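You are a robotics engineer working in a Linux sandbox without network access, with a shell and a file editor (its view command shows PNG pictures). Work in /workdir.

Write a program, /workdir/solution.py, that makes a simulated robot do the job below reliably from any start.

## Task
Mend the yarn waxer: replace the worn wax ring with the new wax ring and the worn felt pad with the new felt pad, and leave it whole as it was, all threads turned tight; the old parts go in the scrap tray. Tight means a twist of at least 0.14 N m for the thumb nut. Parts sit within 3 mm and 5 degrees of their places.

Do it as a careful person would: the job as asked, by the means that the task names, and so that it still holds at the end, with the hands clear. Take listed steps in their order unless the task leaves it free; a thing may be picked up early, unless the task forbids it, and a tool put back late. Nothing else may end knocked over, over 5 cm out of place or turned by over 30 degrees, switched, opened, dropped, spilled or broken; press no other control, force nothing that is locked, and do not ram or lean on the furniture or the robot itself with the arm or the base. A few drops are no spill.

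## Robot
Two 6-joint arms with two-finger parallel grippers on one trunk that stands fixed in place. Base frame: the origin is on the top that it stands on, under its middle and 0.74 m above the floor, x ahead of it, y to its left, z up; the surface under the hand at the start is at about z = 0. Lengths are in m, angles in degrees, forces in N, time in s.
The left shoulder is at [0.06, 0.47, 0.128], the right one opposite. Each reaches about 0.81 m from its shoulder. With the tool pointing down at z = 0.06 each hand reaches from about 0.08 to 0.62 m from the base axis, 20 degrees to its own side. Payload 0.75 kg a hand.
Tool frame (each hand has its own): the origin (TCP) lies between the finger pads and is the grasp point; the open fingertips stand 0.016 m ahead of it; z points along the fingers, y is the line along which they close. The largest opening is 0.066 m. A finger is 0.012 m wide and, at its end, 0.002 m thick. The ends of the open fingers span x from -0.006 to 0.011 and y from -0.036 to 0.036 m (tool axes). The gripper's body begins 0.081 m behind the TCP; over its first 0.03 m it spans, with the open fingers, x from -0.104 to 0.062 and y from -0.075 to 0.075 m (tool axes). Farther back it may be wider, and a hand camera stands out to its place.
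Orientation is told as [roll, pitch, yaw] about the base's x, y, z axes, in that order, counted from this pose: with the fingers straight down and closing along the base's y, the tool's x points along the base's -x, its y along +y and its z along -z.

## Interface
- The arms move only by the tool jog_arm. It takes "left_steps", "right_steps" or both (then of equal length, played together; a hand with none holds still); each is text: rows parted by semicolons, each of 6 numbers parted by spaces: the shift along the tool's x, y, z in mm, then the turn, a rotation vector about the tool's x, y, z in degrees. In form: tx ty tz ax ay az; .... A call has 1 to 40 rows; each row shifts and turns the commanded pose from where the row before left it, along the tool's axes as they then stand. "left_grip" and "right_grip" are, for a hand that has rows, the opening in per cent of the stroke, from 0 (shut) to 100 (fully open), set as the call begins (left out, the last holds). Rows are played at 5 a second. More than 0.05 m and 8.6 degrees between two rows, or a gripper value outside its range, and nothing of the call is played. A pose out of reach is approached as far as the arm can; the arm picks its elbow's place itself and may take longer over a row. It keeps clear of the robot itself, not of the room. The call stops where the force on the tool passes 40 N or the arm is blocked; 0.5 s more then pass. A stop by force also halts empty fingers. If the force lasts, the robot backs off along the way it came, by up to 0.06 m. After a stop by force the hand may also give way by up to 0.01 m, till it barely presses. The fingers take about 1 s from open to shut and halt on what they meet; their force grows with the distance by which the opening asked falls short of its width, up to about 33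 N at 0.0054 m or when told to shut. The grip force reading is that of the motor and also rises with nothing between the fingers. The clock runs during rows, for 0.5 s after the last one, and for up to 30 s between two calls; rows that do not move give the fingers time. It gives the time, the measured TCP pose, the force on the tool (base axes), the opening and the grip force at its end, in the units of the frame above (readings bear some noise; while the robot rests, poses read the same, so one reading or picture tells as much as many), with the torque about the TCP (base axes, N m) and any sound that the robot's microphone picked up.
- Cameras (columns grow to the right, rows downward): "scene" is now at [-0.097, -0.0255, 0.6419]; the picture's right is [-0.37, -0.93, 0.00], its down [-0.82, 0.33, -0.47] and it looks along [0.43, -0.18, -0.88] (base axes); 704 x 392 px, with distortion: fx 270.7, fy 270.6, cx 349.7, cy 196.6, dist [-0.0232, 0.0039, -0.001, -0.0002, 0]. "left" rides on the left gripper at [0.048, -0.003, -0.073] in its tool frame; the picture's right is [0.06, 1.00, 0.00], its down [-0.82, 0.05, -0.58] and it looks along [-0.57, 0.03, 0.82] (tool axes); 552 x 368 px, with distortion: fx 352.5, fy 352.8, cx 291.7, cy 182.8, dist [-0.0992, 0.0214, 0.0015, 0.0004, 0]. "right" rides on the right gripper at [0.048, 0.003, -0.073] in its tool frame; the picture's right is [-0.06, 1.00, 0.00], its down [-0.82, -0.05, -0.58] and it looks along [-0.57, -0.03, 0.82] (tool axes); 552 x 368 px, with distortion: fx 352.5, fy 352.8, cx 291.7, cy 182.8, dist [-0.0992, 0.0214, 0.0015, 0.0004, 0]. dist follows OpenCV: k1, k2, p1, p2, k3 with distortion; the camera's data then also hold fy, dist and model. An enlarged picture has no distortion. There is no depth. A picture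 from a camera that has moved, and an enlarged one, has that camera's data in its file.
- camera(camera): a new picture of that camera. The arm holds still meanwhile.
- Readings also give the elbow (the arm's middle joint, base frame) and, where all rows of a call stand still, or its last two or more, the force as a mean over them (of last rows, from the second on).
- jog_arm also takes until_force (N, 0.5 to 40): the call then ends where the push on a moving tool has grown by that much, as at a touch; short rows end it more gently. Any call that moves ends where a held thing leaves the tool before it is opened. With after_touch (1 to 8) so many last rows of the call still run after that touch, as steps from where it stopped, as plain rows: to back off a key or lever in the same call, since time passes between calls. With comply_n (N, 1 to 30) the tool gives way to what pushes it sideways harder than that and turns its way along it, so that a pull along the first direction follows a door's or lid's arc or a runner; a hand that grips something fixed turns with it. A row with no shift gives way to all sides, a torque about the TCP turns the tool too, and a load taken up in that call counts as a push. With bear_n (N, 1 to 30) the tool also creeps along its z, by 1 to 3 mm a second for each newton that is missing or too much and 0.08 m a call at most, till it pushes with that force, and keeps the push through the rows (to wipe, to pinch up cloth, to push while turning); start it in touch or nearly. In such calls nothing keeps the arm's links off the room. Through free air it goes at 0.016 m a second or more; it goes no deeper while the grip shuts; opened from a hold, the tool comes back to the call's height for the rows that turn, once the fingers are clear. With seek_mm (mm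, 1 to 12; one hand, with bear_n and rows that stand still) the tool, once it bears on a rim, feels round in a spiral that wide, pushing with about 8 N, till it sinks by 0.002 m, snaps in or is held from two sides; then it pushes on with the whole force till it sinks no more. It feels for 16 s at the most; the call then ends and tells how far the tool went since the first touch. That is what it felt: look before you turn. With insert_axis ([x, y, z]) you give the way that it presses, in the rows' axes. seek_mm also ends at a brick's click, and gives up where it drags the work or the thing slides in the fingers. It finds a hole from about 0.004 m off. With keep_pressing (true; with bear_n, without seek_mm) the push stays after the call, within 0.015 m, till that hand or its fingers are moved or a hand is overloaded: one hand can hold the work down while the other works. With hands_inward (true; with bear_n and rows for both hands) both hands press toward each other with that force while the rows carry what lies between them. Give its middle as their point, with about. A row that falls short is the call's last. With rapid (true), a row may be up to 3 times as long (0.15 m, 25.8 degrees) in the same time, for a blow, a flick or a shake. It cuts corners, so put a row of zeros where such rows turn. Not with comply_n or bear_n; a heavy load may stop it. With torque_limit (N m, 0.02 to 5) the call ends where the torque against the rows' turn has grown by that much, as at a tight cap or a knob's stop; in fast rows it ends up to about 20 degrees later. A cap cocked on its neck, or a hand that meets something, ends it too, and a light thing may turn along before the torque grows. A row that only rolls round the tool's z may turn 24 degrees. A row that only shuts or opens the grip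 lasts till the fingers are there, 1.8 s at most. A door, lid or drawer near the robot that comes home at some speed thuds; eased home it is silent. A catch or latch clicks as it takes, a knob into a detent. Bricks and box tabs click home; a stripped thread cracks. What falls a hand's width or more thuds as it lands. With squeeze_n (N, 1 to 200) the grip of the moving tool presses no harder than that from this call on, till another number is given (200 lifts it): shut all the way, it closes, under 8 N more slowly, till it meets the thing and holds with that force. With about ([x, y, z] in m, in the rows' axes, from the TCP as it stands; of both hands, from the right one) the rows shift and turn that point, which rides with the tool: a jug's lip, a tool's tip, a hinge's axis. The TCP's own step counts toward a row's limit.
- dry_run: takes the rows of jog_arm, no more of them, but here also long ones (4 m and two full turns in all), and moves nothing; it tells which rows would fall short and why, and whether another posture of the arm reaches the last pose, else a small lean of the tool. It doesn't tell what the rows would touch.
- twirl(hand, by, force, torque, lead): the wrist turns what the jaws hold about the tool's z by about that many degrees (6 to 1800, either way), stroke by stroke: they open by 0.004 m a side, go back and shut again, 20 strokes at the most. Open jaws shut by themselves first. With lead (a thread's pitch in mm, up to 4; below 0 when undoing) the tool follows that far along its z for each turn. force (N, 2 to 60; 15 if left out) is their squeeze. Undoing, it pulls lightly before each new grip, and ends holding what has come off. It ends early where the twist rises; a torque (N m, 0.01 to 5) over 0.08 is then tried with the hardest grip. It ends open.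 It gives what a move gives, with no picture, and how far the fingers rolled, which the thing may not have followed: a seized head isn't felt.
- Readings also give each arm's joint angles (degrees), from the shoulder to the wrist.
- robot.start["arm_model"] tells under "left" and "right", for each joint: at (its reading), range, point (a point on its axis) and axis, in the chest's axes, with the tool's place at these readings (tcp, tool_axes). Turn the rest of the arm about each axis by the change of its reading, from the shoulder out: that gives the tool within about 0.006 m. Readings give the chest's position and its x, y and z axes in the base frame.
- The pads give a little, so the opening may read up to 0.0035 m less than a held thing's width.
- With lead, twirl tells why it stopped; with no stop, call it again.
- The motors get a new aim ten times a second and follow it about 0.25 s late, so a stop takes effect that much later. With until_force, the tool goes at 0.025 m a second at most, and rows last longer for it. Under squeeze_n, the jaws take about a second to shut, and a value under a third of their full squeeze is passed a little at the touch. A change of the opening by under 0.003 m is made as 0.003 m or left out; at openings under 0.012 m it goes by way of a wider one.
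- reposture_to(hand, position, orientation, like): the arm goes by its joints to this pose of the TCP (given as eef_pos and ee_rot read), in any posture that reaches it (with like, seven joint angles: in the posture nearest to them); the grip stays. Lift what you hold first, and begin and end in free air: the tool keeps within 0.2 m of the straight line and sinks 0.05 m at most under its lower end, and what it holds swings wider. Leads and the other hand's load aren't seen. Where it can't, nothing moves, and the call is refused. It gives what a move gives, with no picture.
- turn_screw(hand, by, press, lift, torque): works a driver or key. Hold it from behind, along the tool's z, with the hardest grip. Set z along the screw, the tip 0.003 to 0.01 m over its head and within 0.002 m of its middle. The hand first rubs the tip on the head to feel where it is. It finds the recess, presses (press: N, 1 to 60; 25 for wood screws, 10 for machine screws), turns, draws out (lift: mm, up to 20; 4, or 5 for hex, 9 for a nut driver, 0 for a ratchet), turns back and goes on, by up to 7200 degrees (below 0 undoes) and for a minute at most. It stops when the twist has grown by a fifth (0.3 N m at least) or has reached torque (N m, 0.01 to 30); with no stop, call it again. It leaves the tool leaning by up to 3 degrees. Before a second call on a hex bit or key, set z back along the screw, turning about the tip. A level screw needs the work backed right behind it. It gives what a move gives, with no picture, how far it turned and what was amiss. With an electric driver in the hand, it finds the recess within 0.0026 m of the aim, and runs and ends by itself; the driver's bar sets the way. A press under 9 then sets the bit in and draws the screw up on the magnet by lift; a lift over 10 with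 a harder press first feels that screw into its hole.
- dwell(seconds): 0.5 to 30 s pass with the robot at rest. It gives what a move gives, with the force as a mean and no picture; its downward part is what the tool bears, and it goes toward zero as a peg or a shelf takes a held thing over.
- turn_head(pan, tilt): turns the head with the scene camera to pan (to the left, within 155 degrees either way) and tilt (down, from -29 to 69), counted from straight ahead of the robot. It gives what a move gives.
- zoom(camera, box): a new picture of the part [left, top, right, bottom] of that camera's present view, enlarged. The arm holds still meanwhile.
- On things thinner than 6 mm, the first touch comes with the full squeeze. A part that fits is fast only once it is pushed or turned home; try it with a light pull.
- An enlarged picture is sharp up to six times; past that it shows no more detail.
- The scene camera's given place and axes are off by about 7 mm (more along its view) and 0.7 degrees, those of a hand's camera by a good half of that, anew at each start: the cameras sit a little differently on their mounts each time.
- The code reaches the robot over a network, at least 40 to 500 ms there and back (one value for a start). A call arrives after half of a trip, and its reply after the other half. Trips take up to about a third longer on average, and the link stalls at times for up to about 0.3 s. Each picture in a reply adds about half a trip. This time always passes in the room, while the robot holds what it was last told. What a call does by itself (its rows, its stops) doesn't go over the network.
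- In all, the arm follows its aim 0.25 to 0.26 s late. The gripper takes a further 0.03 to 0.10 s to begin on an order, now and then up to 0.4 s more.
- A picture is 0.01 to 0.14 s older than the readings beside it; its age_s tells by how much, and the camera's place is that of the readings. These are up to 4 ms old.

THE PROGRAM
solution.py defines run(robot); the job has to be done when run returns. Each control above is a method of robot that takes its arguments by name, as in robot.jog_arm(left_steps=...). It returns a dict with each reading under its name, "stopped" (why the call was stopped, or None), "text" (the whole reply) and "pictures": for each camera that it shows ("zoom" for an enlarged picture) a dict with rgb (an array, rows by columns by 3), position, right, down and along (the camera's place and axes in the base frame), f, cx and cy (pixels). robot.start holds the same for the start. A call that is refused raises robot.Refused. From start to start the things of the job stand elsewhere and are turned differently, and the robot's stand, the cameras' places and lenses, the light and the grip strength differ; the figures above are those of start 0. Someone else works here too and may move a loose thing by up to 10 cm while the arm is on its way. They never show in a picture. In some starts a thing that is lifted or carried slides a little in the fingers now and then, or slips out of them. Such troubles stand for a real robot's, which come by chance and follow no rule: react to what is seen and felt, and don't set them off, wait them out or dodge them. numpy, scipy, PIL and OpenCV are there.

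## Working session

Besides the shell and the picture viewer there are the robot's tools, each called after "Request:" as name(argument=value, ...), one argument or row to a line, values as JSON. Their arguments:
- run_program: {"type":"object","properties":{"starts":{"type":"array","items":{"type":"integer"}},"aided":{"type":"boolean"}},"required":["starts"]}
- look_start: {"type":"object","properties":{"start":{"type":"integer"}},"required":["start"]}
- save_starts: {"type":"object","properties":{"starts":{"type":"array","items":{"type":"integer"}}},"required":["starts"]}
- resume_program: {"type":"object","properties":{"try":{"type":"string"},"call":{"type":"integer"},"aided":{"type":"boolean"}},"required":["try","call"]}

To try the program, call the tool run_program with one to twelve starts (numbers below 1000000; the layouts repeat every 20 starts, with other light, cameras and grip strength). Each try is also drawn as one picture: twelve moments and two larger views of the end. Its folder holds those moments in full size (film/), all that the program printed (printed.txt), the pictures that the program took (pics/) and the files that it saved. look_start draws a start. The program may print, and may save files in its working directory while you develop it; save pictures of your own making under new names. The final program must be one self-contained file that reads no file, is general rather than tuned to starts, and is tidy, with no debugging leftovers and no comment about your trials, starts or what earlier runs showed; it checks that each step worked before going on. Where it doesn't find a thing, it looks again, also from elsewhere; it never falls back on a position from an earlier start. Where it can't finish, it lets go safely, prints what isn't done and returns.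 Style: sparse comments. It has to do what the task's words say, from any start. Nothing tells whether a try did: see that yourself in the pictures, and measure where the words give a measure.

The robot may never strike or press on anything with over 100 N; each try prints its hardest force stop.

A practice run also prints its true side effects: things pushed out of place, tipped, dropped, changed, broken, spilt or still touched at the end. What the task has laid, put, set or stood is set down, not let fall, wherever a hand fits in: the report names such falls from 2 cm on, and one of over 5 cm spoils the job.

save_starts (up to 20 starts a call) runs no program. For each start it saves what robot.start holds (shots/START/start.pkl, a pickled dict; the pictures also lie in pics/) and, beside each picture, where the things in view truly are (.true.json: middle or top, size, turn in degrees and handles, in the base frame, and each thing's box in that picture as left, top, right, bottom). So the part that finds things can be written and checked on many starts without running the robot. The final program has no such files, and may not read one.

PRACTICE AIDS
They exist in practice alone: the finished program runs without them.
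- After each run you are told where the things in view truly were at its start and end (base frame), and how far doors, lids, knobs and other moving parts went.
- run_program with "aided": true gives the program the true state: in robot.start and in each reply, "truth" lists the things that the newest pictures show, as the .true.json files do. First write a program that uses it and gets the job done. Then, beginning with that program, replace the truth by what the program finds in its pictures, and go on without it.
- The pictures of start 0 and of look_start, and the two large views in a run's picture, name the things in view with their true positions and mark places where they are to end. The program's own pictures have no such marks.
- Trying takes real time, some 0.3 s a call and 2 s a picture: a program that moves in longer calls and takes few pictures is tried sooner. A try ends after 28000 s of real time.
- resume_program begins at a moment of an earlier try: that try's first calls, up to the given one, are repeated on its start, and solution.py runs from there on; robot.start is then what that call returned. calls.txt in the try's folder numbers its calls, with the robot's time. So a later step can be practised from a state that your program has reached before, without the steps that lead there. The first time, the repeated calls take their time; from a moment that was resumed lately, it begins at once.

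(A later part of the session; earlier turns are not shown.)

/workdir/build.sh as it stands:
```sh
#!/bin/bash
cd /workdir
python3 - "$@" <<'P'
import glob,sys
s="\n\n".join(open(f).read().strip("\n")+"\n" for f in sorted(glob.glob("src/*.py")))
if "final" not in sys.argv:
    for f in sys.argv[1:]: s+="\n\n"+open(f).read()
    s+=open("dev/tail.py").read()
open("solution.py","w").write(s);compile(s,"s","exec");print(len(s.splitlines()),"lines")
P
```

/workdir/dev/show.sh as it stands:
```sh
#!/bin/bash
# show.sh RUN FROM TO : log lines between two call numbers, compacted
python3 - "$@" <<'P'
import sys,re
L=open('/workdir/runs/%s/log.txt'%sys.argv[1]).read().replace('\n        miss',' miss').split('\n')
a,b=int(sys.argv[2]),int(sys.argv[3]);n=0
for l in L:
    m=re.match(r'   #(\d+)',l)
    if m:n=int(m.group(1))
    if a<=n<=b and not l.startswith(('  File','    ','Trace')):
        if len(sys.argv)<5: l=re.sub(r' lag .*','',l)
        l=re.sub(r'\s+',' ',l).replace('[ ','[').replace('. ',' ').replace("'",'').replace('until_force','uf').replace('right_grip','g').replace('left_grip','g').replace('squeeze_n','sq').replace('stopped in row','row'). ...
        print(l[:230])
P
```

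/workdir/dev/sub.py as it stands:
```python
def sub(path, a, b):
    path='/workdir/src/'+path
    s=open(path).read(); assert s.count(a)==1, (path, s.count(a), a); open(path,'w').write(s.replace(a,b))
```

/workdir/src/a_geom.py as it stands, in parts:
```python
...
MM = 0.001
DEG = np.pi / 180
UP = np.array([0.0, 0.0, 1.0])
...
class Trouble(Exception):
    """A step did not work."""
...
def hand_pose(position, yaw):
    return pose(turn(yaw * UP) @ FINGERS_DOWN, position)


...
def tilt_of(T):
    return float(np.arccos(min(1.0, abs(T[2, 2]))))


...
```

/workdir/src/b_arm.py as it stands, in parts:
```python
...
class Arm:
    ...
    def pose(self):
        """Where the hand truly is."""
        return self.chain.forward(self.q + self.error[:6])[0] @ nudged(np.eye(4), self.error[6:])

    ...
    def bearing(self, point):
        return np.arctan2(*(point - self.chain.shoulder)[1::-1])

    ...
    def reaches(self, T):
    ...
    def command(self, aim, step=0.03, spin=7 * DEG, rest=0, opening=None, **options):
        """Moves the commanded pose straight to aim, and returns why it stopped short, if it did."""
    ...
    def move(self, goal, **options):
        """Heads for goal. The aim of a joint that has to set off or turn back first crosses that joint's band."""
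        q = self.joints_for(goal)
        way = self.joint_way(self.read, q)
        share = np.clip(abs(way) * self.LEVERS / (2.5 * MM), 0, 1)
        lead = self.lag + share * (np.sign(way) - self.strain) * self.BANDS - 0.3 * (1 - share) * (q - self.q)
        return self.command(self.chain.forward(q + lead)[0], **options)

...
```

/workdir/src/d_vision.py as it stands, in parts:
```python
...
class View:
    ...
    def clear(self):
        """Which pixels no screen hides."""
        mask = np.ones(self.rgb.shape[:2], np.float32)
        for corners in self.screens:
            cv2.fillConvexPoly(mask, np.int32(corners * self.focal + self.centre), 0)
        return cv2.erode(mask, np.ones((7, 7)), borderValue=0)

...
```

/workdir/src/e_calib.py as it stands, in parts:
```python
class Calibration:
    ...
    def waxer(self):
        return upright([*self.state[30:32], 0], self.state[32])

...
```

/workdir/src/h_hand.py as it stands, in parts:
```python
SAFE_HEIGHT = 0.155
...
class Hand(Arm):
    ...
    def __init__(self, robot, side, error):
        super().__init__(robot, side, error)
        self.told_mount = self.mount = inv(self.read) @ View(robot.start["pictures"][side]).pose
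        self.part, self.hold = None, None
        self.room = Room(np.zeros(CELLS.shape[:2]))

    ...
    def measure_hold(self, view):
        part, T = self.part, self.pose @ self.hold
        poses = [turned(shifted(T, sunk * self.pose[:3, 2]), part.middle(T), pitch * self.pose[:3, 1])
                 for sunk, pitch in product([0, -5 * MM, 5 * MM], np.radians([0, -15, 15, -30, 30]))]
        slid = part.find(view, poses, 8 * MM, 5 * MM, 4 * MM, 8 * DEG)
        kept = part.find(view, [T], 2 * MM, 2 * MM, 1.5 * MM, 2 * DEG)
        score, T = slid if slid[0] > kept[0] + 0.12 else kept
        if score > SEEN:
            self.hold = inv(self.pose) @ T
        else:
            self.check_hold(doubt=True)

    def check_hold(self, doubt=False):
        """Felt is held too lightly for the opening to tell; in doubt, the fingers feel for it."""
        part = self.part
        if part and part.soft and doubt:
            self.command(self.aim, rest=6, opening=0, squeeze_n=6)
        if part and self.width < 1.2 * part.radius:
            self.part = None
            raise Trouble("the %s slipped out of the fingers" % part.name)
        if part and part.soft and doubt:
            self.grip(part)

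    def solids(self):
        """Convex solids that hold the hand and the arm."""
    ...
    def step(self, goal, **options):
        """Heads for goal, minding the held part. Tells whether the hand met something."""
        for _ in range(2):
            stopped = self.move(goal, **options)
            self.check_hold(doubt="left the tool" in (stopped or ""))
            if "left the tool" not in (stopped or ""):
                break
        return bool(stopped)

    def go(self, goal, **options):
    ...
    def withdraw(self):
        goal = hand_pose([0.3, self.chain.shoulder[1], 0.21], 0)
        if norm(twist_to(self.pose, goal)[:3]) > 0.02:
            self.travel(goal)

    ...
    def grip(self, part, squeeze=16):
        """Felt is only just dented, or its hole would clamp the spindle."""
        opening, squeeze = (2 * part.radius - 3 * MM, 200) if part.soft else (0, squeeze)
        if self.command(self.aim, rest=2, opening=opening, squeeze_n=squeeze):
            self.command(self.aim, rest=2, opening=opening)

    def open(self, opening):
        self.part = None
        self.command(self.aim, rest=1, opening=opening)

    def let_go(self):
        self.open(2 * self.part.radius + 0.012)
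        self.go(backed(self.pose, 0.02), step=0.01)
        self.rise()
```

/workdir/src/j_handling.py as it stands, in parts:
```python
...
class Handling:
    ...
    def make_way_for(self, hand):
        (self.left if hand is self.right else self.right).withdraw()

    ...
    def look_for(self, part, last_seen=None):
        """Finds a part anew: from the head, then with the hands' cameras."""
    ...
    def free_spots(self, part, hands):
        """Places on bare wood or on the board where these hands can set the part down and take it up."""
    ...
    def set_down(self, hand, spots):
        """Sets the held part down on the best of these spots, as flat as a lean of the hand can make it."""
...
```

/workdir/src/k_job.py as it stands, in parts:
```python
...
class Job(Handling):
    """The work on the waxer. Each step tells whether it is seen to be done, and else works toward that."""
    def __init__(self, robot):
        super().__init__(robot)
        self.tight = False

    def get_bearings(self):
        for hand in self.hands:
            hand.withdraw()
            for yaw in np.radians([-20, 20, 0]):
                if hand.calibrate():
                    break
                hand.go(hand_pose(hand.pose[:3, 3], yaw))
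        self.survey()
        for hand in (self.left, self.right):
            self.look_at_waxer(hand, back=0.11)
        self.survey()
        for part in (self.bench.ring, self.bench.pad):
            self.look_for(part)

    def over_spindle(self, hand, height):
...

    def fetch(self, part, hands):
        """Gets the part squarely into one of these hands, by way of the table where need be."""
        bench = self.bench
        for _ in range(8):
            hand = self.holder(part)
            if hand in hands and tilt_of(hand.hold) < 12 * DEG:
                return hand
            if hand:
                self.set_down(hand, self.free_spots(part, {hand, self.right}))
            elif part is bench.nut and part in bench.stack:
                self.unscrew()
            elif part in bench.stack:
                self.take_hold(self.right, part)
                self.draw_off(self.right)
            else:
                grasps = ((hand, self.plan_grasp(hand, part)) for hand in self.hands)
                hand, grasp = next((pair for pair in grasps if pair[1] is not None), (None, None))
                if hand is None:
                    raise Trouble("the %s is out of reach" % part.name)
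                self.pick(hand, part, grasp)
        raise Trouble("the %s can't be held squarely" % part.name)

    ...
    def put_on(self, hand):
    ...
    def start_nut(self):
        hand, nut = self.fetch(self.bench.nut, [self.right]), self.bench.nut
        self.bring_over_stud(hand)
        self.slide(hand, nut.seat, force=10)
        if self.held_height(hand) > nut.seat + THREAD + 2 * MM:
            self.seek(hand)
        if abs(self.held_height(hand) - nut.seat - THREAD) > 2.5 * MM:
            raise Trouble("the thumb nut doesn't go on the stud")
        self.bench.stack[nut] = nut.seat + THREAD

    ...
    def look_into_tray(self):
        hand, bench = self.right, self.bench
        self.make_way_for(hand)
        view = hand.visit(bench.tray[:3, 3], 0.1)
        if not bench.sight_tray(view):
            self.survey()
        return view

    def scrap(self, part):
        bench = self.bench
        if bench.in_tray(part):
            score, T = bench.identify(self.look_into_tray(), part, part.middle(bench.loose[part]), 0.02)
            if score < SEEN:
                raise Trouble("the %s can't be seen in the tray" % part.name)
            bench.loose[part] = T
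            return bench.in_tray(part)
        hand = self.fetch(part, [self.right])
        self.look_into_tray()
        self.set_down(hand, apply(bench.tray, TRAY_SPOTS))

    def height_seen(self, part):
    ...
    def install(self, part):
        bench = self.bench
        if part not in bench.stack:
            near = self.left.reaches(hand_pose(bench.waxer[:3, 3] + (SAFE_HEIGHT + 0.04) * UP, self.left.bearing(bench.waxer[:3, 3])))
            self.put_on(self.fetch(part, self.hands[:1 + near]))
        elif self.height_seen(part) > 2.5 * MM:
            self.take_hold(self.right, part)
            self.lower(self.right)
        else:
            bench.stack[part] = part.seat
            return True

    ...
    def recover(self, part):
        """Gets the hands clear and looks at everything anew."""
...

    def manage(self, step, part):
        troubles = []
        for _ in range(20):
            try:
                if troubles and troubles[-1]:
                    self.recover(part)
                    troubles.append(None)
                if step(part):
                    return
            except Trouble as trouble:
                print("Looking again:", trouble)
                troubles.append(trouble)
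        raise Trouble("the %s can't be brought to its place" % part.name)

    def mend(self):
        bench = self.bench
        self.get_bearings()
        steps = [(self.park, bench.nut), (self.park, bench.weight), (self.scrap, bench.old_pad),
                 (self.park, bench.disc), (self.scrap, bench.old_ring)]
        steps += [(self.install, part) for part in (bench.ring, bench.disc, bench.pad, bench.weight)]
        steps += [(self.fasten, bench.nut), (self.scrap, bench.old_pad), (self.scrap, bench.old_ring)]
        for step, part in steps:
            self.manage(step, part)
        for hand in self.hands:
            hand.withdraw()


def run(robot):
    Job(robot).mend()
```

```bash
cd /workdir && dev/show.sh 034_start1 262 378 | cut -c1-165
```

```text
 #262 zoom {camera: scene, box: [321, 189, 427, 250]}
 waxer[262] True rough [159 -93.8 0 ] tilt 0.02 -true [3 -2.8]
 survey True [222.5 -332.5] [232.5 170 ]
look_for worn felt pad (after #262)
 find[262] find_on_spindle worn felt pad 13 score 0.72 at [158.7 -93.7 69.7] moved [-0.2 0.1 0.7] tilt 1 -true [2.7 -1.7 0.2]
scrap worn felt pad (after #262)
fetch worn felt pad (after #262)
take_hold right worn felt pad (after #262)
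look_at_waxer right (after #262)
 #263 r [-39.8 323.1 52.4 1.2 -0.8 -75.5] {g: 100.0} p [138.2 -160.8 164.8] F [-1 -3.9 -1.4] tz -0.01 w 66.1/0.0 miss [-1.4 3 5.3]
 #264 camera {camera: right}
 waxer[264] True [158.9 -93.8 0.1] tilt 0.01 -true [2.9 -2.8]
 #265 r [-69.4 -0.4 20.7 -1 1.8 0.7] {uf: 20} p [157.8 -92 144.3] F [-1.9 -4.2 -1 ] tz 0.01 w 66.1/0.0 miss [-0.8 0.8 -0.2]
close_on right worn felt pad (after #265)
 #266 r [2.5 -1.8 41.3 -0 0.1 0.2] {uf: 20, g: 72.62} p [158 -93 106.6] F [0.1 -0.3 2.1] tz 0.01 w 48.1/0.0 miss [-0.7 -0.2 -0.6]
 #267 camera {camera: right}
 waxer[267] True [158.9 -93.9 -0 ] tilt 0.04 -true [2.9 -2.9]
 #268 r [-1.2 2.2 7 0.5 0 -0.6] {uf: 12} p [157.9 -90.5 98.8] F [-0.2 -0.5 2 ] tz -0.02 w 48.1/0.0 miss [-0.9 2.4 -0.2]
 #269 r [2 -2.9 5.1 -0.1 0.1 0.4] {uf: 12} p [158 -91.7 95 ] F [0.6 1.1 2.2] tz -0.01 w 48.1/0.1 miss [-0.8 1.2 1.4]
 #270 r [0.9 -1 6.3 -0.1 -0.2 0.2] {uf: 12} p [159 -93.3 88.4] F [-0.2 1.2 3.1] tz 0.01 w 48.1/0.0 miss [0.2 -0.4 -0.1]
 #271 r [0 0 0 0 0 0.] {sq: 200, g: 43.87} p [156.9 -93.3 86.5] F [-0.8 -1.7 -0.5] tz -0.01 w 29.9/1.7 STOP the held thing left the tool 
 #272 r [0 0 0 0 0 0.] {g: 43.87} p [156.8 -93.1 86.5] F [-0.2 -1.8 0.2] tz -0.02 w 28.6/0.2 STOP the held thing left the tool 
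draw_off right (after #272)
slide right (after #272)
 #273 r [-1.7 -2.5 -16 -0 -0.8 0.2] {uf: 15} p [156.6 -93.3 92.9] F [0.4 2.9 -5.6] tz -0.03 w 29.2/1.9 miss [-2 0.3 -3.3]
 #274 r [0.1 -1.7 -13 -0 -0.4 0.1] {uf: 15} p [156.7 -93.3 106.2] F [-1.8 2.2 -3.8] tz 0.01 w 29.3/2.2 miss [-1.9 0.3 0.3]
 #275 r [0 -1.6 -9.4 0.1 -0.1 0.1] {uf: 15} p [157.8 -93.9 114.5] F [-1.2 1.8 -4.4] tz 0.00 w 29.3/1.8 miss [-0.7 -0.3 -1 ]
 #276 r [-0.2 -0.1 -10.8 0.2 0.2 -0.1] {uf: 15} p [161.9 -95.3 126.4] F [0 1.2 -3.3] tz -0.04 w 29.3/2.3 miss [3.4 -1.7 1.2]
 #277 r [-0.4 4.6 -8.4 -0.4 0 -0.3] {uf: 15} p [161.4 -95.2 134.7] F [0.1 1.1 -3.6] tz 0.01 w 29.3/2.4 miss [2.9 -1.6 -0.2]
 #278 camera {camera: right}
 find[278] measure_hold worn felt pad 15 score 0.49 at [163.8 -93.9 112.7] moved [0.7 2.9 -4.7] tilt 12 -true [2.4 -0.8 -3.9]
 find[278] measure_hold worn felt pad 1 score 0.39 at [163.9 -95.8 115.7] moved [0.8 1 -1.7] tilt 1 -true [2.9 -1.8 -0.8]
 #279 r [0 0 0 0 0 0.] {sq: 6, g: 0.0} p [160.6 -94.4 137.1] F [0 0.9 -2.6] tz -0.02 w 27.4/5.4 
 #280 r [0 0 0 0 0 0.] {sq: 200, g: 43.87} p [160.2 -94.1 137.6] F [0.5 3.3 -0.8] tz 0.01 w 29.3/0.0 
look_into_tray (after #280)
 #281 r [0.3 0.4 -17.8 -0 0 -0.1] p [160 -94.4 153.2] F [0.8 0 -3.5] tz 0.02 w 29.3/0.1 miss [-0.2 -0.3 -2.1]
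 #282 r [160.9 -150 -0.4 0.9 0.3 80.4] p [120 -323.7 162.2] F [0.5 3 1.1] tz 0.00 w 29.3/0.1 miss [0.1 2.2 2 ]
 #283 camera {camera: right}
 find[283] measure_hold worn felt pad 15 score 0.02 at [116.8 -314.2 138.1] moved [-3 8 -6.2] tilt 7 -true [-138.7 -240.5 137.5]
 find[283] measure_hold worn felt pad 1 score -0.02 at [118.3 -319.2 144.9] moved [-1.5 3 0.6] tilt 1 -true [-137.7 -245.2 144.4]
 #284 r [0 0 0 0 0 0.] {sq: 6, g: 0.0} p [119.4 -325.6 161.7] F [0.4 1.5 -0.1] tz 0.01 w 0.0/0.6 
TROUBLE the worn felt pad slipped out of the fingers (after #284)
recover worn felt pad (after #284)
 #285 r [0 0 0 0 0 0.] {g: 66.57} p [119.8 -325.9 161.6] F [0.6 2.3 0.8] tz 0.03 w 43.9/0.0 
survey (after #285)
 #286 r [-189.2 -128.5 -53.1 -1.3 1.1 -5.2] p [297.7 -467.3 206.3] F [-3.4 0.9 -2.3] tz -0.04 w 43.9/0.0 miss [0.3 1.2 -4.8]
 #287 zoom {camera: scene, box: [151, 108, 557, 286]}
 #288 zoom {camera: scene, box: [321, 189, 427, 250]}
 waxer[288] True rough [158.8 -93.8 0 ] tilt 0.06 -true [2.8 -2.8]
 survey True [222.5 -332.5] [230 170.]
look_for worn felt pad (after #288)
 find[288] find_on_spindle worn felt pad 13 score 0.00 at [158.5 -93.6 77.7] moved [-0.2 0.2 8.7] tilt 0 -true [-97.5 -19.5 77.2]
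spot worn felt pad (after #288)
 #289 zoom {camera: scene, box: [344, 171, 382, 208]}
 find[289] identify worn felt pad 5 score 0.94 at [258 -75.9 1 ] moved [-2.7 -1.3 1 ] tilt 0 -true [2 -1.9 0.5]
 find[289] identify worn felt pad 48 score 0.64 at [259.8 -76.7 1.3] moved [-1 -3.8 -4 ] tilt 22 -true [2.2 -2 0.5]
scrap worn felt pad (after #289)
fetch worn felt pad (after #289)
pick right worn felt pad (after #289)
 #290 r [20.1 393.5 54.7 1.4 -1.8 -14.7] {g: 100.0} p [237.1 -81 162.4] F [-1.5 -5.6 -1.6] tz 0.01 w 65.9/0.1 miss [-3.5 1.5 7.3]
 #291 r [-3 -4.9 93 0.3 1.6 0.9] {uf: 20} p [242.8 -81.1 71.1] F [-0.4 0.8 1.7] tz 0.04 w 65.9/0.1 miss [2 1.3 -2.6]
 #292 camera {camera: right}
 find[292] identify worn felt pad 5 score 0.86 at [256.8 -75.4 0.6] moved [-1.2 0.5 0.6] tilt 0 -true [0.8 -1.4 0.1]
 find[292] identify worn felt pad 48 score 0.80 at [257.5 -74.7 0.2] moved [-0.5 -0.4 -5 ] tilt 13 -true [0.7 -1.4 -0.4]
close_on right worn felt pad (after #292)
 #293 r [-21 4.5 28.8 -0.7 -1.1 -0.4] {uf: 20, g: 72.62} p [259.4 -74.9 38.9] F [-2.3 -3.7 0 ] tz 0.05 w 47.0/0.1 miss [0.5 2.1 1.3]
 #294 camera {camera: right}
 find[294] measure worn felt pad 1 score 0.87 at [257.1 -75.1 0.3] moved [0.3 0.2 -0.3] tilt 1 -true [1.1 -1.2 -0.2]
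 #295 r [4 -5.3 13.4 0.4 0.6 -0.3] {uf: 12} p [259 -77 27.3] F [0.1 -0.1 2.2] tz 0.04 w 47.0/0.1 miss [-0.2 -0.1 -2 ]
 #296 r [-0.9 0.9 2.6 0 0.1 0.1] {uf: 12} p [258.7 -77.4 23.8] F [-0.3 -1.1 2.2] tz 0.05 w 47.0/0.0 miss [-0.6 -0.6 -0 ]
 #297 r [-0.6 0.3 5.2 -0 0 0.1] {uf: 12} p [259.3 -76.8 19.6] F [0.5 -0.2 1.7] tz 0.05 w 47.0/0.0 miss [0 -0 0.8]
 #298 r [0 0 0 0 0 0.] {sq: 200, g: 43.87} p [258.7 -77.3 18.6] F [-0.8 -1.5 -0.2] tz -0.02 w 29.7/2.1 STOP the held thing left the tool 
 #299 r [0 0 0 0 0 0.] {g: 43.87} p [258.8 -77.3 18.7] F [-0.1 -1.2 6 ] tz -0.06 w 25.7/21.2 
 #300 r [-1.2 2.3 -26.6 -0.6 -0.5 -0.1] p [258.1 -78.1 34.2] F [0.7 0.3 -4.1] tz 0.01 w 29.3/1.8 miss [-0.6 -0.8 -4.6]
 #301 camera {camera: right}
 find[301] measure_hold worn felt pad 15 score 0.64 at [258.1 -76.5 13.4] moved [1.6 0.3 -2.5] tilt 6 -true [2.7 -0.6 -2.1]
 find[301] measure_hold worn felt pad 1 score 0.58 at [257.6 -76.6 14.2] moved [1 0.3 -1.7] tilt 2 -true [2.4 -0.5 -1.3]
look_into_tray (after #301)
 #302 r [4 -0.5 -121.1 -0.1 0.1 -0.3] p [256.2 -79.3 155.6] F [0.1 0.6 -2.8] tz 0.01 w 29.3/1.6 miss [-1.6 -0.9 0.4]
 #303 r [159.8 -234.7 3.5 1 0.2 19.8] p [119.8 -322.9 166.5] F [1 2.4 1 ] tz 0.01 w 29.3/1.4 miss [-0.1 3 6.3]
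 #304 camera {camera: right}
 find[304] measure_hold worn felt pad 15 score 0.61 at [120.8 -321.3 144.6] moved [0.3 -0.3 -0.2] tilt 6 -true [1.5 -0 -2 ]
 find[304] measure_hold worn felt pad 1 score 0.60 at [120.5 -321.2 144.9] moved [0 -0.2 0.2] tilt 3 -true [1.4 -0 -1.6]
 tray[304] True [215 -332.5] -true [-3 -2.5]
set_down right (after #304)
 #305 r [-44.2 -0 3.5 0.3 0.8 -46.4] p [159.8 -318.9 157.3] F [-1.9 -1.9 -1 ] tz -0.02 w 29.3/1.7 miss [0.4 -2.5 -3.9]
 #306 r [-25.2 -30.1 -0.7 -2 3.2 -48.1] p [198.2 -310.3 157 ] F [-1.5 -2.5 -2.2] tz -0.03 w 29.3/1.5 miss [-1.6 -0.6 0.7]
 #307 r [-3.1 -7.4 101.1 0 0.1 0.3] {uf: 20} p [202.4 -307.2 59.3] F [0.7 0.3 2.7] tz 0.03 w 29.3/2.5 miss [2.1 2.6 -0.6]
 #308 camera {camera: right}
 find[308] measure_hold worn felt pad 15 score 0.46 at [205.6 -304.8 31.4] moved [0.1 4.8 -7 ] tilt 8 -true [3.6 3.6 -9.2]
 find[308] measure_hold worn felt pad 1 score 0.44 at [205.5 -309.3 37.6] moved [-0 0.3 -0.8] tilt 2 -true [3.4 -0.4 -2.9]
 #309 r [0.3 1.6 19.8 -1.8 1.4 0.2] {uf: 10} p [198.7 -308.3 39.5] F [-0.3 0.1 2.4] tz 0.01 w 29.3/2.2 miss [-2.3 1.4 -0.1]
 #310 r [0.7 -3.5 9.7 -0.1 0.2 0 ] {uf: 10} p [201.5 -309.3 29.3] F [0.4 0.6 1.3] tz 0.07 w 29.3/1.8 miss [0.4 0.4 -0.2]
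 #311 r [-0.6 -0.7 11.8 0.1 0.1 -0.2] {uf: 10} p [200.4 -310.2 22.2] F [0.4 -0.8 0.8] tz -0.01 w 29.3/1.9 STOP touch miss [-0.7 -0.5 4.7]
 #312 r [0 0 0 0 0 0.] {g: 66.57} p [199.7 -310 22.7] F [-0.7 0.7 4.2] tz 0.01 w 43.9/0.2 
 #313 r [-1.8 -0.7 -24.1 0.4 -0.5 -0.1] p [200.5 -310.2 42.2] F [0.4 0.1 -3.2] tz -0.03 w 44.5/0.0 miss [-0.8 -1.5 -0.5]
 #314 r [7.7 13.8 -113.8 -0.2 -0.1 -0.5] p [201.1 -308.6 154.9] F [0.9 0.6 -1.8] tz -0.02 w 44.5/0.2 miss [1.1 1.6 -1.5]
scrap worn felt pad (after #314)
look_into_tray (after #314)
 #315 r [16.7 37.8 5.1 3.3 -5.7 54.5] p [159.6 -307.9 158.7] F [1.7 3.7 0.8] tz -0.01 w 44.5/0.0 miss [0.5 -2.2 1.4]
 #316 r [40.7 11.2 -0.8 1 0.7 54.1] {g: 100.0} p [116.6 -304.5 160.1] F [1.7 2.6 0.6] tz 0.01 w 66.1/0.1 miss [-0.9 -1.8 -0.1]
 #317 camera {camera: right}
 tray[317] True [222.5 -332.5] -true [-0.5 -1.5]
 find[317] identify worn felt pad 5 score 0.95 at [203 -313.2 4.1] moved [2 -1.4 0.1] tilt 0 -true [-1 -0.2 -0.4]
 find[317] identify worn felt pad 48 score 0.94 at [203.6 -313.1 3.2] moved [2.6 -2.7 -4 ] tilt 3 -true [-0.5 -0.3 -1.3]
park porcelain disc (after #317)
fetch porcelain disc (after #317)
take_hold right porcelain disc (after #317)
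look_at_waxer right (after #317)
 #318 r [-71.7 109.7 0.7 -0 0.2 -94.4] {g: 100.0} p [138.4 -163.1 156 ] F [-1 -4.3 -1.8] tz 0.00 w 66.1/0.1 miss [-1.1 0.6 -3.6]
 #319 camera {camera: right}
 waxer[319] True [158.4 -94.2 0 ] tilt 0.07 -true [2.4 -3.2]
 #320 r [-73.4 1.1 11.2 -0.1 -0.7 0.3] {uf: 20} p [156.3 -92.9 142.8] F [-1.1 -6.2 -2.6] tz 0.04 w 66.1/0.1 miss [-1.9 0.4 -1.6]
close_on right porcelain disc (after #320)
 #321 r [2 -4.2 49.7 -0 0.3 0.4] {uf: 20, g: 96.82} p [159.8 -93.1 97.5] F [0.3 1.5 2.8] tz 0.05 w 66.1/0.0 miss [1.4 0.1 0.2]
 #322 camera {camera: right}
 waxer[322] True [158.6 -93.8 -0.1] tilt 0.06 -true [2.6 -2.8]
 #323 r [-0.5 4.8 8.1 0.1 0.3 -0.3] {uf: 12} p [156.4 -92.2 87.7] F [0.3 -1.7 1.3] tz 0.01 w 66.1/0.0 miss [-2.2 0.6 -1.5]
 #324 r [-0.2 -4.5 3.8 -0 -0.5 0.5] {uf: 12} p [158.4 -90.7 85.5] F [-0.2 0.2 2.1] tz 0.04 w 66.1/0.1 miss [-0.2 2.1 1.8]
 #325 r [1.9 -0.9 6.8 0.1 0.4 -0 ] {uf: 12} p [158.6 -92.7 78 ] F [-0.5 -2.1 1.8] tz -0.03 w 66.1/0.1 miss [-0 0 -0.7]
 #326 r [0 0 0 0 0 0.] {sq: 16, g: 0.0} p [157.5 -93.2 76.8] F [-0.5 -1.6 1.8] tz 0.01 w 46.8/13.3 
draw_off right (after #326)
slide right (after #326)
 #327 r [-3.8 -0.2 -24.2 -0 -1.6 -0.1] {uf: 15} p [157.3 -92.8 88.6] F [-0.7 0.3 -4.7] tz -0.04 w 46.8/13.4 miss [-1.1 0.7 0.2]
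 #328 r [0.5 -0.9 -11.5 -0.1 -0.3 -0.1] {uf: 15} p [157 -93 99.5] F [-0.5 0.1 -4.8] tz 0.03 w 46.8/13.6 miss [-1.4 0.5 -0.5]
 #329 r [0.3 -1 -12.2 -0 0.2 0.2] {uf: 15} p [158.2 -93.7 112.2] F [0.5 1.8 -4.6] tz 0.02 w 46.8/14.0 miss [-0.1 -0.2 0.5]
 #330 r [0 0.3 -11.1 0.1 0.5 -0.1] {uf: 15} p [158.6 -94 123.2] F [0.5 1.4 -3.4] tz 0.00 w 46.8/13.8 miss [0.4 -0.5 -0.1]
 #331 r [-0 1.1 -11.8 0.1 0 -0.3] {uf: 15} p [160.5 -93.9 135.8] F [-0.5 0.1 -3.9] tz -0.01 w 46.8/13.8 miss [2.3 -0.4 0.9]
 #332 camera {camera: right}
 find[332] measure_hold porcelain disc 15 score 0.77 at [162.1 -94.3 118.9] moved [0.2 0.9 -0.1] tilt 0 -true [2.1 -2.3 -0.6]
 find[332] measure_hold porcelain disc 1 score 0.77 at [162.1 -94.3 118.9] moved [0.2 0.9 -0 ] tilt 0 -true [2.1 -2.3 -0.6]
set_down right (after #332)
 #333 r [0.5 0.4 -19.5 -0 0 -0.1] p [160.2 -94.5 155.4] F [-0.7 0.6 -3.4] tz 0.02 w 46.8/13.9 miss [-1.4 0.4 0.1]
 #334 r [166.4 86 7.7 -0.1 1.2 -14.6] p [49.7 -240.8 160.3] F [0 3.8 1 ] tz -0.03 w 46.8/14.1 miss [1 -0.1 4.4]
 #335 r [-2.6 -2 112.9 0.2 1.6 0.4] {uf: 20} p [49.3 -242.7 50.1] F [-0.6 1 1.5] tz 0.00 w 46.8/14.1 miss [0.1 -2.3 -2.3]
 #336 camera {camera: right}
 find[336] measure_hold porcelain disc 15 score 0.87 at [51.8 -242.8 30.9] moved [0.1 0.5 -1.5] tilt 4 -true [1.8 -4.1 -112.6]
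 find[336] measure_hold porcelain disc 1 score 0.82 at [51.8 -243.3 32.1] moved [0 0.1 -0.3] tilt 1 -true [1.7 -4.2 -111.4]
 #337 r [-3.9 -0.3 18.2 -1.2 -0.1 0.7] {uf: 10} p [48.6 -238.2 31.2] F [-0.5 0.4 1.6] tz 0.04 w 46.8/13.7 miss [-0.9 2.1 -0.4]
 #338 r [1.7 -1.6 9.7 -0.1 0 -0.4] {uf: 10} p [49.7 -241.3 22.3] F [0.1 1 1.1] tz 0.03 w 46.8/14.3 miss [0.2 -1.1 0.8]
 #339 r [-1.3 0.3 12.9 0.4 -0.2 -0.8] {uf: 10} p [49.9 -240.2 16.7] F [0.3 -1.8 4.8] tz -0.09 w 46.8/13.7 STOP touch miss [0.3 -0 7.2]
 #340 r [0 0 0 0 0 0.] {g: 90.77} p [47.2 -240.3 17 ] F [-0.3 -1.6 0.9] tz -0.06 w 59.8/0.0 
 #341 r [-2.6 0.8 -24.2 -0.1 -0.8 -0.1] p [50.9 -239.8 36.5] F [-0.1 0.7 -3.6] tz 0.00 w 59.8/0.1 miss [3.3 0.3 -0.6]
 #342 r [4.4 5.5 -119.9 -0.2 0 -0.6] p [48.6 -241.5 156 ] F [0.8 0.8 -2.8] tz 0.00 w 59.8/0.1 miss [-1.8 -1.3 -0.1]
park porcelain disc (after #342)
scrap worn wax ring (after #342)
fetch worn wax ring (after #342)
take_hold right worn wax ring (after #342)
look_at_waxer right (after #342)
 #343 r [-89.6 -81.2 -1.8 1.4 -0.1 14 ] {g: 100.0} p [141.6 -163.8 158.4] F [-0.9 -3.8 -1.8] tz -0.01 w 65.9/0.1 miss [2.2 -0.2 -1.2]
 #344 camera {camera: right}
 waxer[344] True [158.4 -94.1 0.1] tilt 0.03 -true [2.4 -3.1]
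 #345 r [-72.8 7.5 13 -0 -0.5 -0.6] {uf: 20} p [154.8 -94.4 143.4] F [-1.5 -5 -1.5] tz -0.01 w 65.9/0.1 miss [-3.5 -1.4 -1 ]
close_on right worn wax ring (after #345)
 #346 r [-0.3 -6 59.2 0.1 0.3 0.7] {uf: 20, g: 81.69} p [158.7 -91.7 87.8] F [1.4 1 2.8] tz 0.00 w 52.7/0.1 miss [0.3 1.3 -0.6]
 #347 camera {camera: right}
 waxer[347] True [158.8 -93.6 0.2] tilt 0.04 -true [2.8 -2.6]
 #348 r [0.4 2.3 7.1 -0 0.1 -0.3] {uf: 12} p [158.1 -90.8 81 ] F [-0.2 0.7 2.5] tz 0.02 w 52.7/0.0 miss [-0.8 1.8 0.5]
 #349 r [1.4 -1.7 11.4 -0 0.2 0 ] {uf: 12} p [157.8 -92 68.6] F [0.3 1 2.2] tz 0.03 w 52.7/0.0 miss [-1.1 0.6 -0.9]
 #350 r [0.2 -1 3.9 -0.1 0.2 -0 ] {uf: 12} p [158.5 -92 64.7] F [-0.1 0.8 2.2] tz -0.02 w 52.7/0.0 miss [-0.4 0.6 0.2]
 #351 r [0 0 0 0 0 0.] {sq: 16, g: 0.0} p [157.7 -92.5 62.7] F [-0.6 0.4 4.3] tz 0.00 w 36.9/16.2 
draw_off right (after #351)
slide right (after #351)
 #352 r [-4.1 -0.6 -23.1 -0 -1.6 -0 ] {uf: 15} p [157.3 -92.9 75.4] F [-0.5 2 -4.3] tz 0.02 w 36.9/15.8 miss [-1.5 -0.1 2.1]
 #353 r [-0.3 -1.1 -8.6 0.3 -0.1 0.2] {uf: 15} p [157.2 -92.9 83.4] F [-0.7 2.6 -4.5] tz -0.02 w 36.9/15.9 miss [-1.6 -0.1 -0.5]
 #354 r [-0.3 -1.1 -11.2 0.3 -0.1 0.1] {uf: 15} p [157.6 -92.4 93.9] F [-0.9 2.4 -4.1] tz -0.03 w 36.9/15.9 miss [-1.1 0.4 -0.6]
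 #355 r [0.3 -0.9 -11.2 0 -0.1 0.1] {uf: 15} p [157.5 -92.5 102.9] F [-2.1 2.2 -4.1] tz -0.05 w 36.9/16.3 miss [-1.2 0.3 -2.2]
 #356 r [0.3 -0.9 -12.8 -0.1 0.1 0 ] {uf: 15} p [158.5 -92.5 116.8] F [-1.4 0.9 -4.5] tz -0.01 w 36.9/16.1 miss [-0.2 0.3 1.1]
 #357 r [0.5 0.2 -9.5 -0.2 -0 -0 ] {uf: 15} p [162.1 -94 126.8] F [1.2 1.3 -3.5] tz -0.02 w 36.9/16.0 miss [3.5 -1.2 0.6]
 #358 r [0.1 5 -9.9 -0.5 0.3 -0.5] {uf: 15} p [162.1 -93.2 137.2] F [0.3 1 -4.1] tz -0.04 w 36.9/15.6 miss [3.5 -0.4 0.3]
 #359 camera {camera: right}
 find[359] measure_hold worn wax ring 15 score 0.76 at [163.5 -94.4 118.6] moved [0.2 0.6 0.1] tilt 3 -true [2.1 -2.5 -0.4]
 find[359] measure_hold worn wax ring 1 score 0.74 at [163.4 -94.5 118.7] moved [0.2 0.6 0.1] tilt 2 -true [2.2 -2.5 -0.3]
look_into_tray (after #359)
 #360 r [0.6 0.4 -18.3 -0 0 -0.1] p [160 -92.8 154.9] F [-0.1 0.2 -3 ] tz 0.03 w 36.9/16.0 miss [-3 1.5 -0.5]
 #361 r [161.9 -151.1 3.3 0.9 -0 80.5] p [118.5 -326 162.1] F [1.6 2.6 1.2] tz 0.01 w 36.9/16.2 miss [-1.4 -0.1 1.9]
 #362 camera {camera: right}
 find[362] measure_hold worn wax ring 15 score 0.61 at [119 -324.1 142.5] moved [0.1 0.1 -0.1] tilt 4 -true [0.6 -0.3 -0.6]
 find[362] measure_hold worn wax ring 1 score 0.58 at [118.9 -324.1 142.5] moved [0 0.1 -0.1] tilt 2 -true [0.6 -0.3 -0.5]
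 tray[362] True [217.5 -347.5] -true [-5.5 -16.5]
set_down right (after #362)
 #363 r [-66.2 -44.8 3.9 1.3 2.1 -50.2] p [193.9 -354.9 154.9] F [-2 -1.8 -1.6] tz -0.03 w 36.9/16.5 miss [0.5 0.5 -1.4]
 #364 r [-0.4 0.4 101 0.1 -0 0.2] {uf: 20} p [191.9 -356.8 58.3] F [1 -0.4 2.2] tz 0.01 w 36.9/16.4 miss [-2 -1.3 0.2]
 #365 camera {camera: right}
 find[365] measure_hold worn wax ring 15 score 0.79 at [193.1 -359.7 39.2] moved [-0 -0 0.1] tilt 1 -true [2.1 -1.8 0.1]
 find[365] measure_hold worn wax ring 1 score 0.79 at [193.1 -359.7 39.2] moved [-0 -0 0.1] tilt 1 -true [2.1 -1.8 0.2]
 #366 r [-4 1.8 21.2 0.7 0.5 -0.2] {uf: 10} p [195.1 -352.4 36.7] F [0.2 0.4 2.3] tz -0.04 w 36.9/16.1 miss [1 2.9 -0.2]
 #367 r [2.2 -1.3 10 0.4 -0 0.3] {uf: 10} p [193.9 -355.1 28.1] F [1.3 0.6 1.8] tz -0.01 w 36.7/16.2 miss [-0.3 0.4 1.3]
 #368 r [-0.7 0.4 13.3 -0.6 0.1 0.5] {uf: 10} p [192.7 -356.7 21.2] F [0.4 1.7 -2.3] tz -0.02 w 36.5/14.9 STOP touch miss [-1.5 -1.3 6.4]
 #369 r [0 0 0 0 0 0.] {g: 75.64} p [191.6 -357.4 21.3] F [-0.8 0.3 -2.7] tz 0.02 w 49.7/0.0 
 #370 r [-2 0.2 -23.9 -0 -0.7 0 ] p [192.3 -357.3 42.8] F [0.8 -0.1 -3 ] tz -0.02 w 49.7/0.0 miss [0.4 -1 1.4]
 #371 r [7.2 -0.3 -113.6 -0.1 -0 -0.1] p [191.9 -356.5 157 ] F [0.5 -0.7 -2.4] tz 0.01 w 49.7/0.2 miss [0.2 0.6 0.7]
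scrap worn wax ring (after #371)
look_into_tray (after #371)
 #372 r [20.6 35.2 3.1 -1.5 -2.1 34.5] p [158.7 -335.2 157.9] F [1.4 3 2.3] tz 0.02 w 49.7/0.1 miss [1.9 -1.2 -0.7]
 #373 r [37.4 25.1 -2.5 0.7 0.6 32.6] {g: 100.0} p [123.1 -311.9 157.5] F [-0.7 -2.1 -1.8] tz 0.01 w 65.5/0.1 miss [1 -0.4 -2.7]
 #374 camera {camera: right}
 tray[374] True [217.5 -332.5] -true [-2.5 0.5]
 find[374] identify worn wax ring 5 score 0.94 at [191.7 -359.1 1.6] moved [-1.2 -0.6 -2.4] tilt 1 -true [0.7 -1.1 -2.4]
 find[374] identify worn wax ring 48 score 0.95 at [190.9 -358.9 4.3] moved [-2.1 -3 -3.9] tilt 4 -true [-0.5 -0.5 0.2]
install new wax ring (after #374)
fetch new wax ring (after #374)
pick left new wax ring (after #374)
 #375 r [-208.2 -112.8 -56.3 -1.4 0.1 -22.6] p [297.6 -463.5 205.5] F [-2.8 0 -2.1] tz -0.01 w 65.5/0.0 miss [0.3 5.1 -5.5]
 #376 l [-41.3 -320.5 41.6 -4.3 -3.3 75.9] {g: 100.0} p [133.9 178.9 154.4] F [-1.5 4.8 -1.6] tz 0.01 w 66.1/0.0 miss [-1.3 -1.3 0.8]
 #377 l [2.7 -1.2 73 1.9 1.4 -0.6] {uf: 20} p [132.8 176.5 89.4] F [0.9 -0.2 2.4] tz -0.02 w 66.1/0.1 miss [-1.8 -4 3.4]
 #378 camera {camera: left}
 find[378] identify new wax ring 5 score 1.20 at [137.3 151.1 11.5] moved [1 -2.6 -0.5] tilt 1 -true [4.3 -1.9 -0.5]
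 find[378] identify new wax ring 48 score 1.23 at [137.3 150.9 11.5] moved [0.9 -5.4 -0.6] tilt 2 -true [4.3 -1.8 -0.5]
close_on left new wax ring (after #378)
```

```bash
cd /workdir && cat dev/sub.py && python3 - <<'P'
exec(open('/workdir/dev/sub.py').read())
sub('h_hand.py', '''        else:
            self.check_hold(doubt=True)

    def check_hold(self, doubt=False):
        """Felt is held too lightly for the opening to tell; in doubt, the fingers feel for it."""
        part = self.part
        if part and part.soft and doubt:
            self.command(self.aim, rest=6, opening=0, squeeze_n=6)
        if part and self.width < 1.2 * part.radius:
            self.part = None
            raise Trouble("the %s slipped out of the fingers" % part.name)
        if part and part.soft and doubt:
            self.grip(part)
''', '''        else:
            self.pinch()

    def pinch(self):
        """Closes on lightly held felt, after which the opening tells whether it is there."""
        if self.part.soft and not self.pinched:
            self.command(self.aim, rest=6, opening=0, squeeze_n=6)
            self.pinched = True
        self.check_hold()

    def check_hold(self):
        part = self.part
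        if part and self.width < 1.2 * part.radius:
            self.part = None
            raise Trouble("the %s slipped out of the fingers" % part.name)
''')
sub('h_hand.py', "self.part, self.hold = None, None", "self.part, self.hold, self.pinched = None, None, False")
sub('h_hand.py', '''        for _ in range(2):
            stopped = self.move(goal, **options)
            self.check_hold(doubt="left the tool" in (stopped or ""))
            if "left the tool" not in (stopped or ""):
                break
        return bool(stopped)
''', '''        for _ in range(6):
            stopped = self.move(goal, **options) or ""
            self.check_hold()
            if "left the tool" not in stopped:
                return bool(stopped)
        return False
''')
sub('h_hand.py', '''        if self.command(self.aim, rest=2, opening=opening, squeeze_n=squeeze):
            self.command(self.aim, rest=2, opening=opening)
''', '''        self.pinched = False
        if self.command(self.aim, rest=2, opening=opening, squeeze_n=squeeze):
            self.command(self.aim, rest=2, opening=opening if self.width > opening + 2.5 * MM else None)
''')
sub('k_job.py', '''    def fetch(self, part, hands):
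        """Gets the part squarely into one of these hands, by way of the table where need be."""''',
'''    def fetch(self, part, hands, squarely=False):
        """Gets the part into one of these hands, by way of the table where need be."""''')
sub('k_job.py', "if hand in hands and tilt_of(hand.hold) < 12 * DEG:", "if hand in hands and not (squarely and (hand.pinched or tilt_of(hand.hold) > 12 * DEG)):")
sub('k_job.py', "self.fetch(self.bench.nut, [self.right]), self.bench.nut", "self.fetch(self.bench.nut, [self.right], squarely=True), self.bench.nut")
sub('k_job.py', '''            near = self.left.reaches(hand_pose(bench.waxer[:3, 3] + (SAFE_HEIGHT + 0.04) * UP, self.left.bearing(bench.waxer[:3, 3])))
            self.put_on(self.fetch(part, self.hands[:1 + near]))
''', '''            above = bench.waxer[:3, 3] + (SAFE_HEIGHT + 0.04) * UP
            hands = self.hands if self.left.reaches(hand_pose(above, self.left.bearing(above))) else [self.right]
            self.put_on(self.fetch(part, hands, squarely=True))
''')
sub('k_job.py', '''        hand = self.fetch(part, [self.right])
        self.look_into_tray()
''', '''        hand = self.fetch(part, [self.right])
        hand.pinch()
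        self.look_into_tray()
''')
s=open('src/k_job.py').read()
i=s.index('    def manage(self, step, part):')
s=s[:i]+'''    def manage(self, step, part):
        """Repeats a step till it is done, with a fresh look at everything after each trouble."""
        troubles, muddled = [], False
        for _ in range(24):
            try:
                if muddled:
                    self.recover(part)
                muddled = False
                if step(part):
                    return
            except (Trouble, self.bench.robot.Refused) as trouble:
                print("Trouble:", trouble)
                troubles.append(str(trouble))
                muddled = True
                if troubles.count(troubles[-1]) > 5:
                    break
        raise Trouble("the %s can't be brought to its place" % part.name)

    def mend(self):
        self.get_bearings()
        while self.steps:
            self.manage(*self.steps[0][:2])
            self.steps.pop(0)

    def finish(self):
        """Sets down whatever is still held, and takes the hands clear."""
        for hand in sorted(self.hands, key=lambda hand: hand.pose[2, 3]):
            for _ in range(3):
                try:
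                    if hand.part in self.bench.stack:
                        hand.let_go()
                    elif hand.part:
                        self.make_way_for(hand)
                        self.set_down(hand, self.free_spots(hand.part, [hand]))
                    hand.withdraw()
                    break
                except (Trouble, self.bench.robot.Refused) as trouble:
                    print("Trouble:", trouble)


def run(robot):
    job = Job(robot)
    try:
        job.mend()
    except (Trouble, robot.Refused) as trouble:
        print("Giving up:", trouble)
    finally:
        job.finish()
        for _, part, task in job.steps:
            print("Not done:", task % part.name)
'''
s=s.replace('''        self.tight = False

    def get_bearings''','''        self.tight, bench = False, self.bench
        park, scrap = (self.park, "take off the %s"), (self.scrap, "put the %s in the scrap tray")
        install, fasten = (self.install, "put on the %s"), (self.fasten, "turn the %s tight")
        check = (self.scrap, "see that the %s is still in the scrap tray")
        order = [(park, bench.nut), (park, bench.weight), (scrap, bench.old_pad), (park, bench.disc),
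                 (scrap, bench.old_ring), (install, bench.ring), (install, bench.disc), (install, bench.pad),
                 (install, bench.weight), (fasten, bench.nut), (check, bench.old_pad), (check, bench.old_ring)]
        self.steps = [(step, part, task) for (step, task), part in order]

    def get_bearings''')
s=s.replace('''        for part in (self.bench.ring, self.bench.pad):
            self.look_for(part)
''','''        for part in (self.bench.ring, self.bench.pad):
            self.look_for(part)
''')
s=s.replace('''    def mend(self):
        self.get_bearings()
''','''    def mend(self):
        for tries_left in (2, 1, 0):
            try:
                self.get_bearings()
                break
            except Trouble:
                if not tries_left:
                    raise
''')
open('src/k_job.py','w').write(s)
P
./build.sh
```

```text
def sub(path, a, b):
    path='/workdir/src/'+path
    s=open(path).read(); assert s.count(a)==1, (path, s.count(a), a); open(path,'w').write(s.replace(a,b))
1632 lines
```

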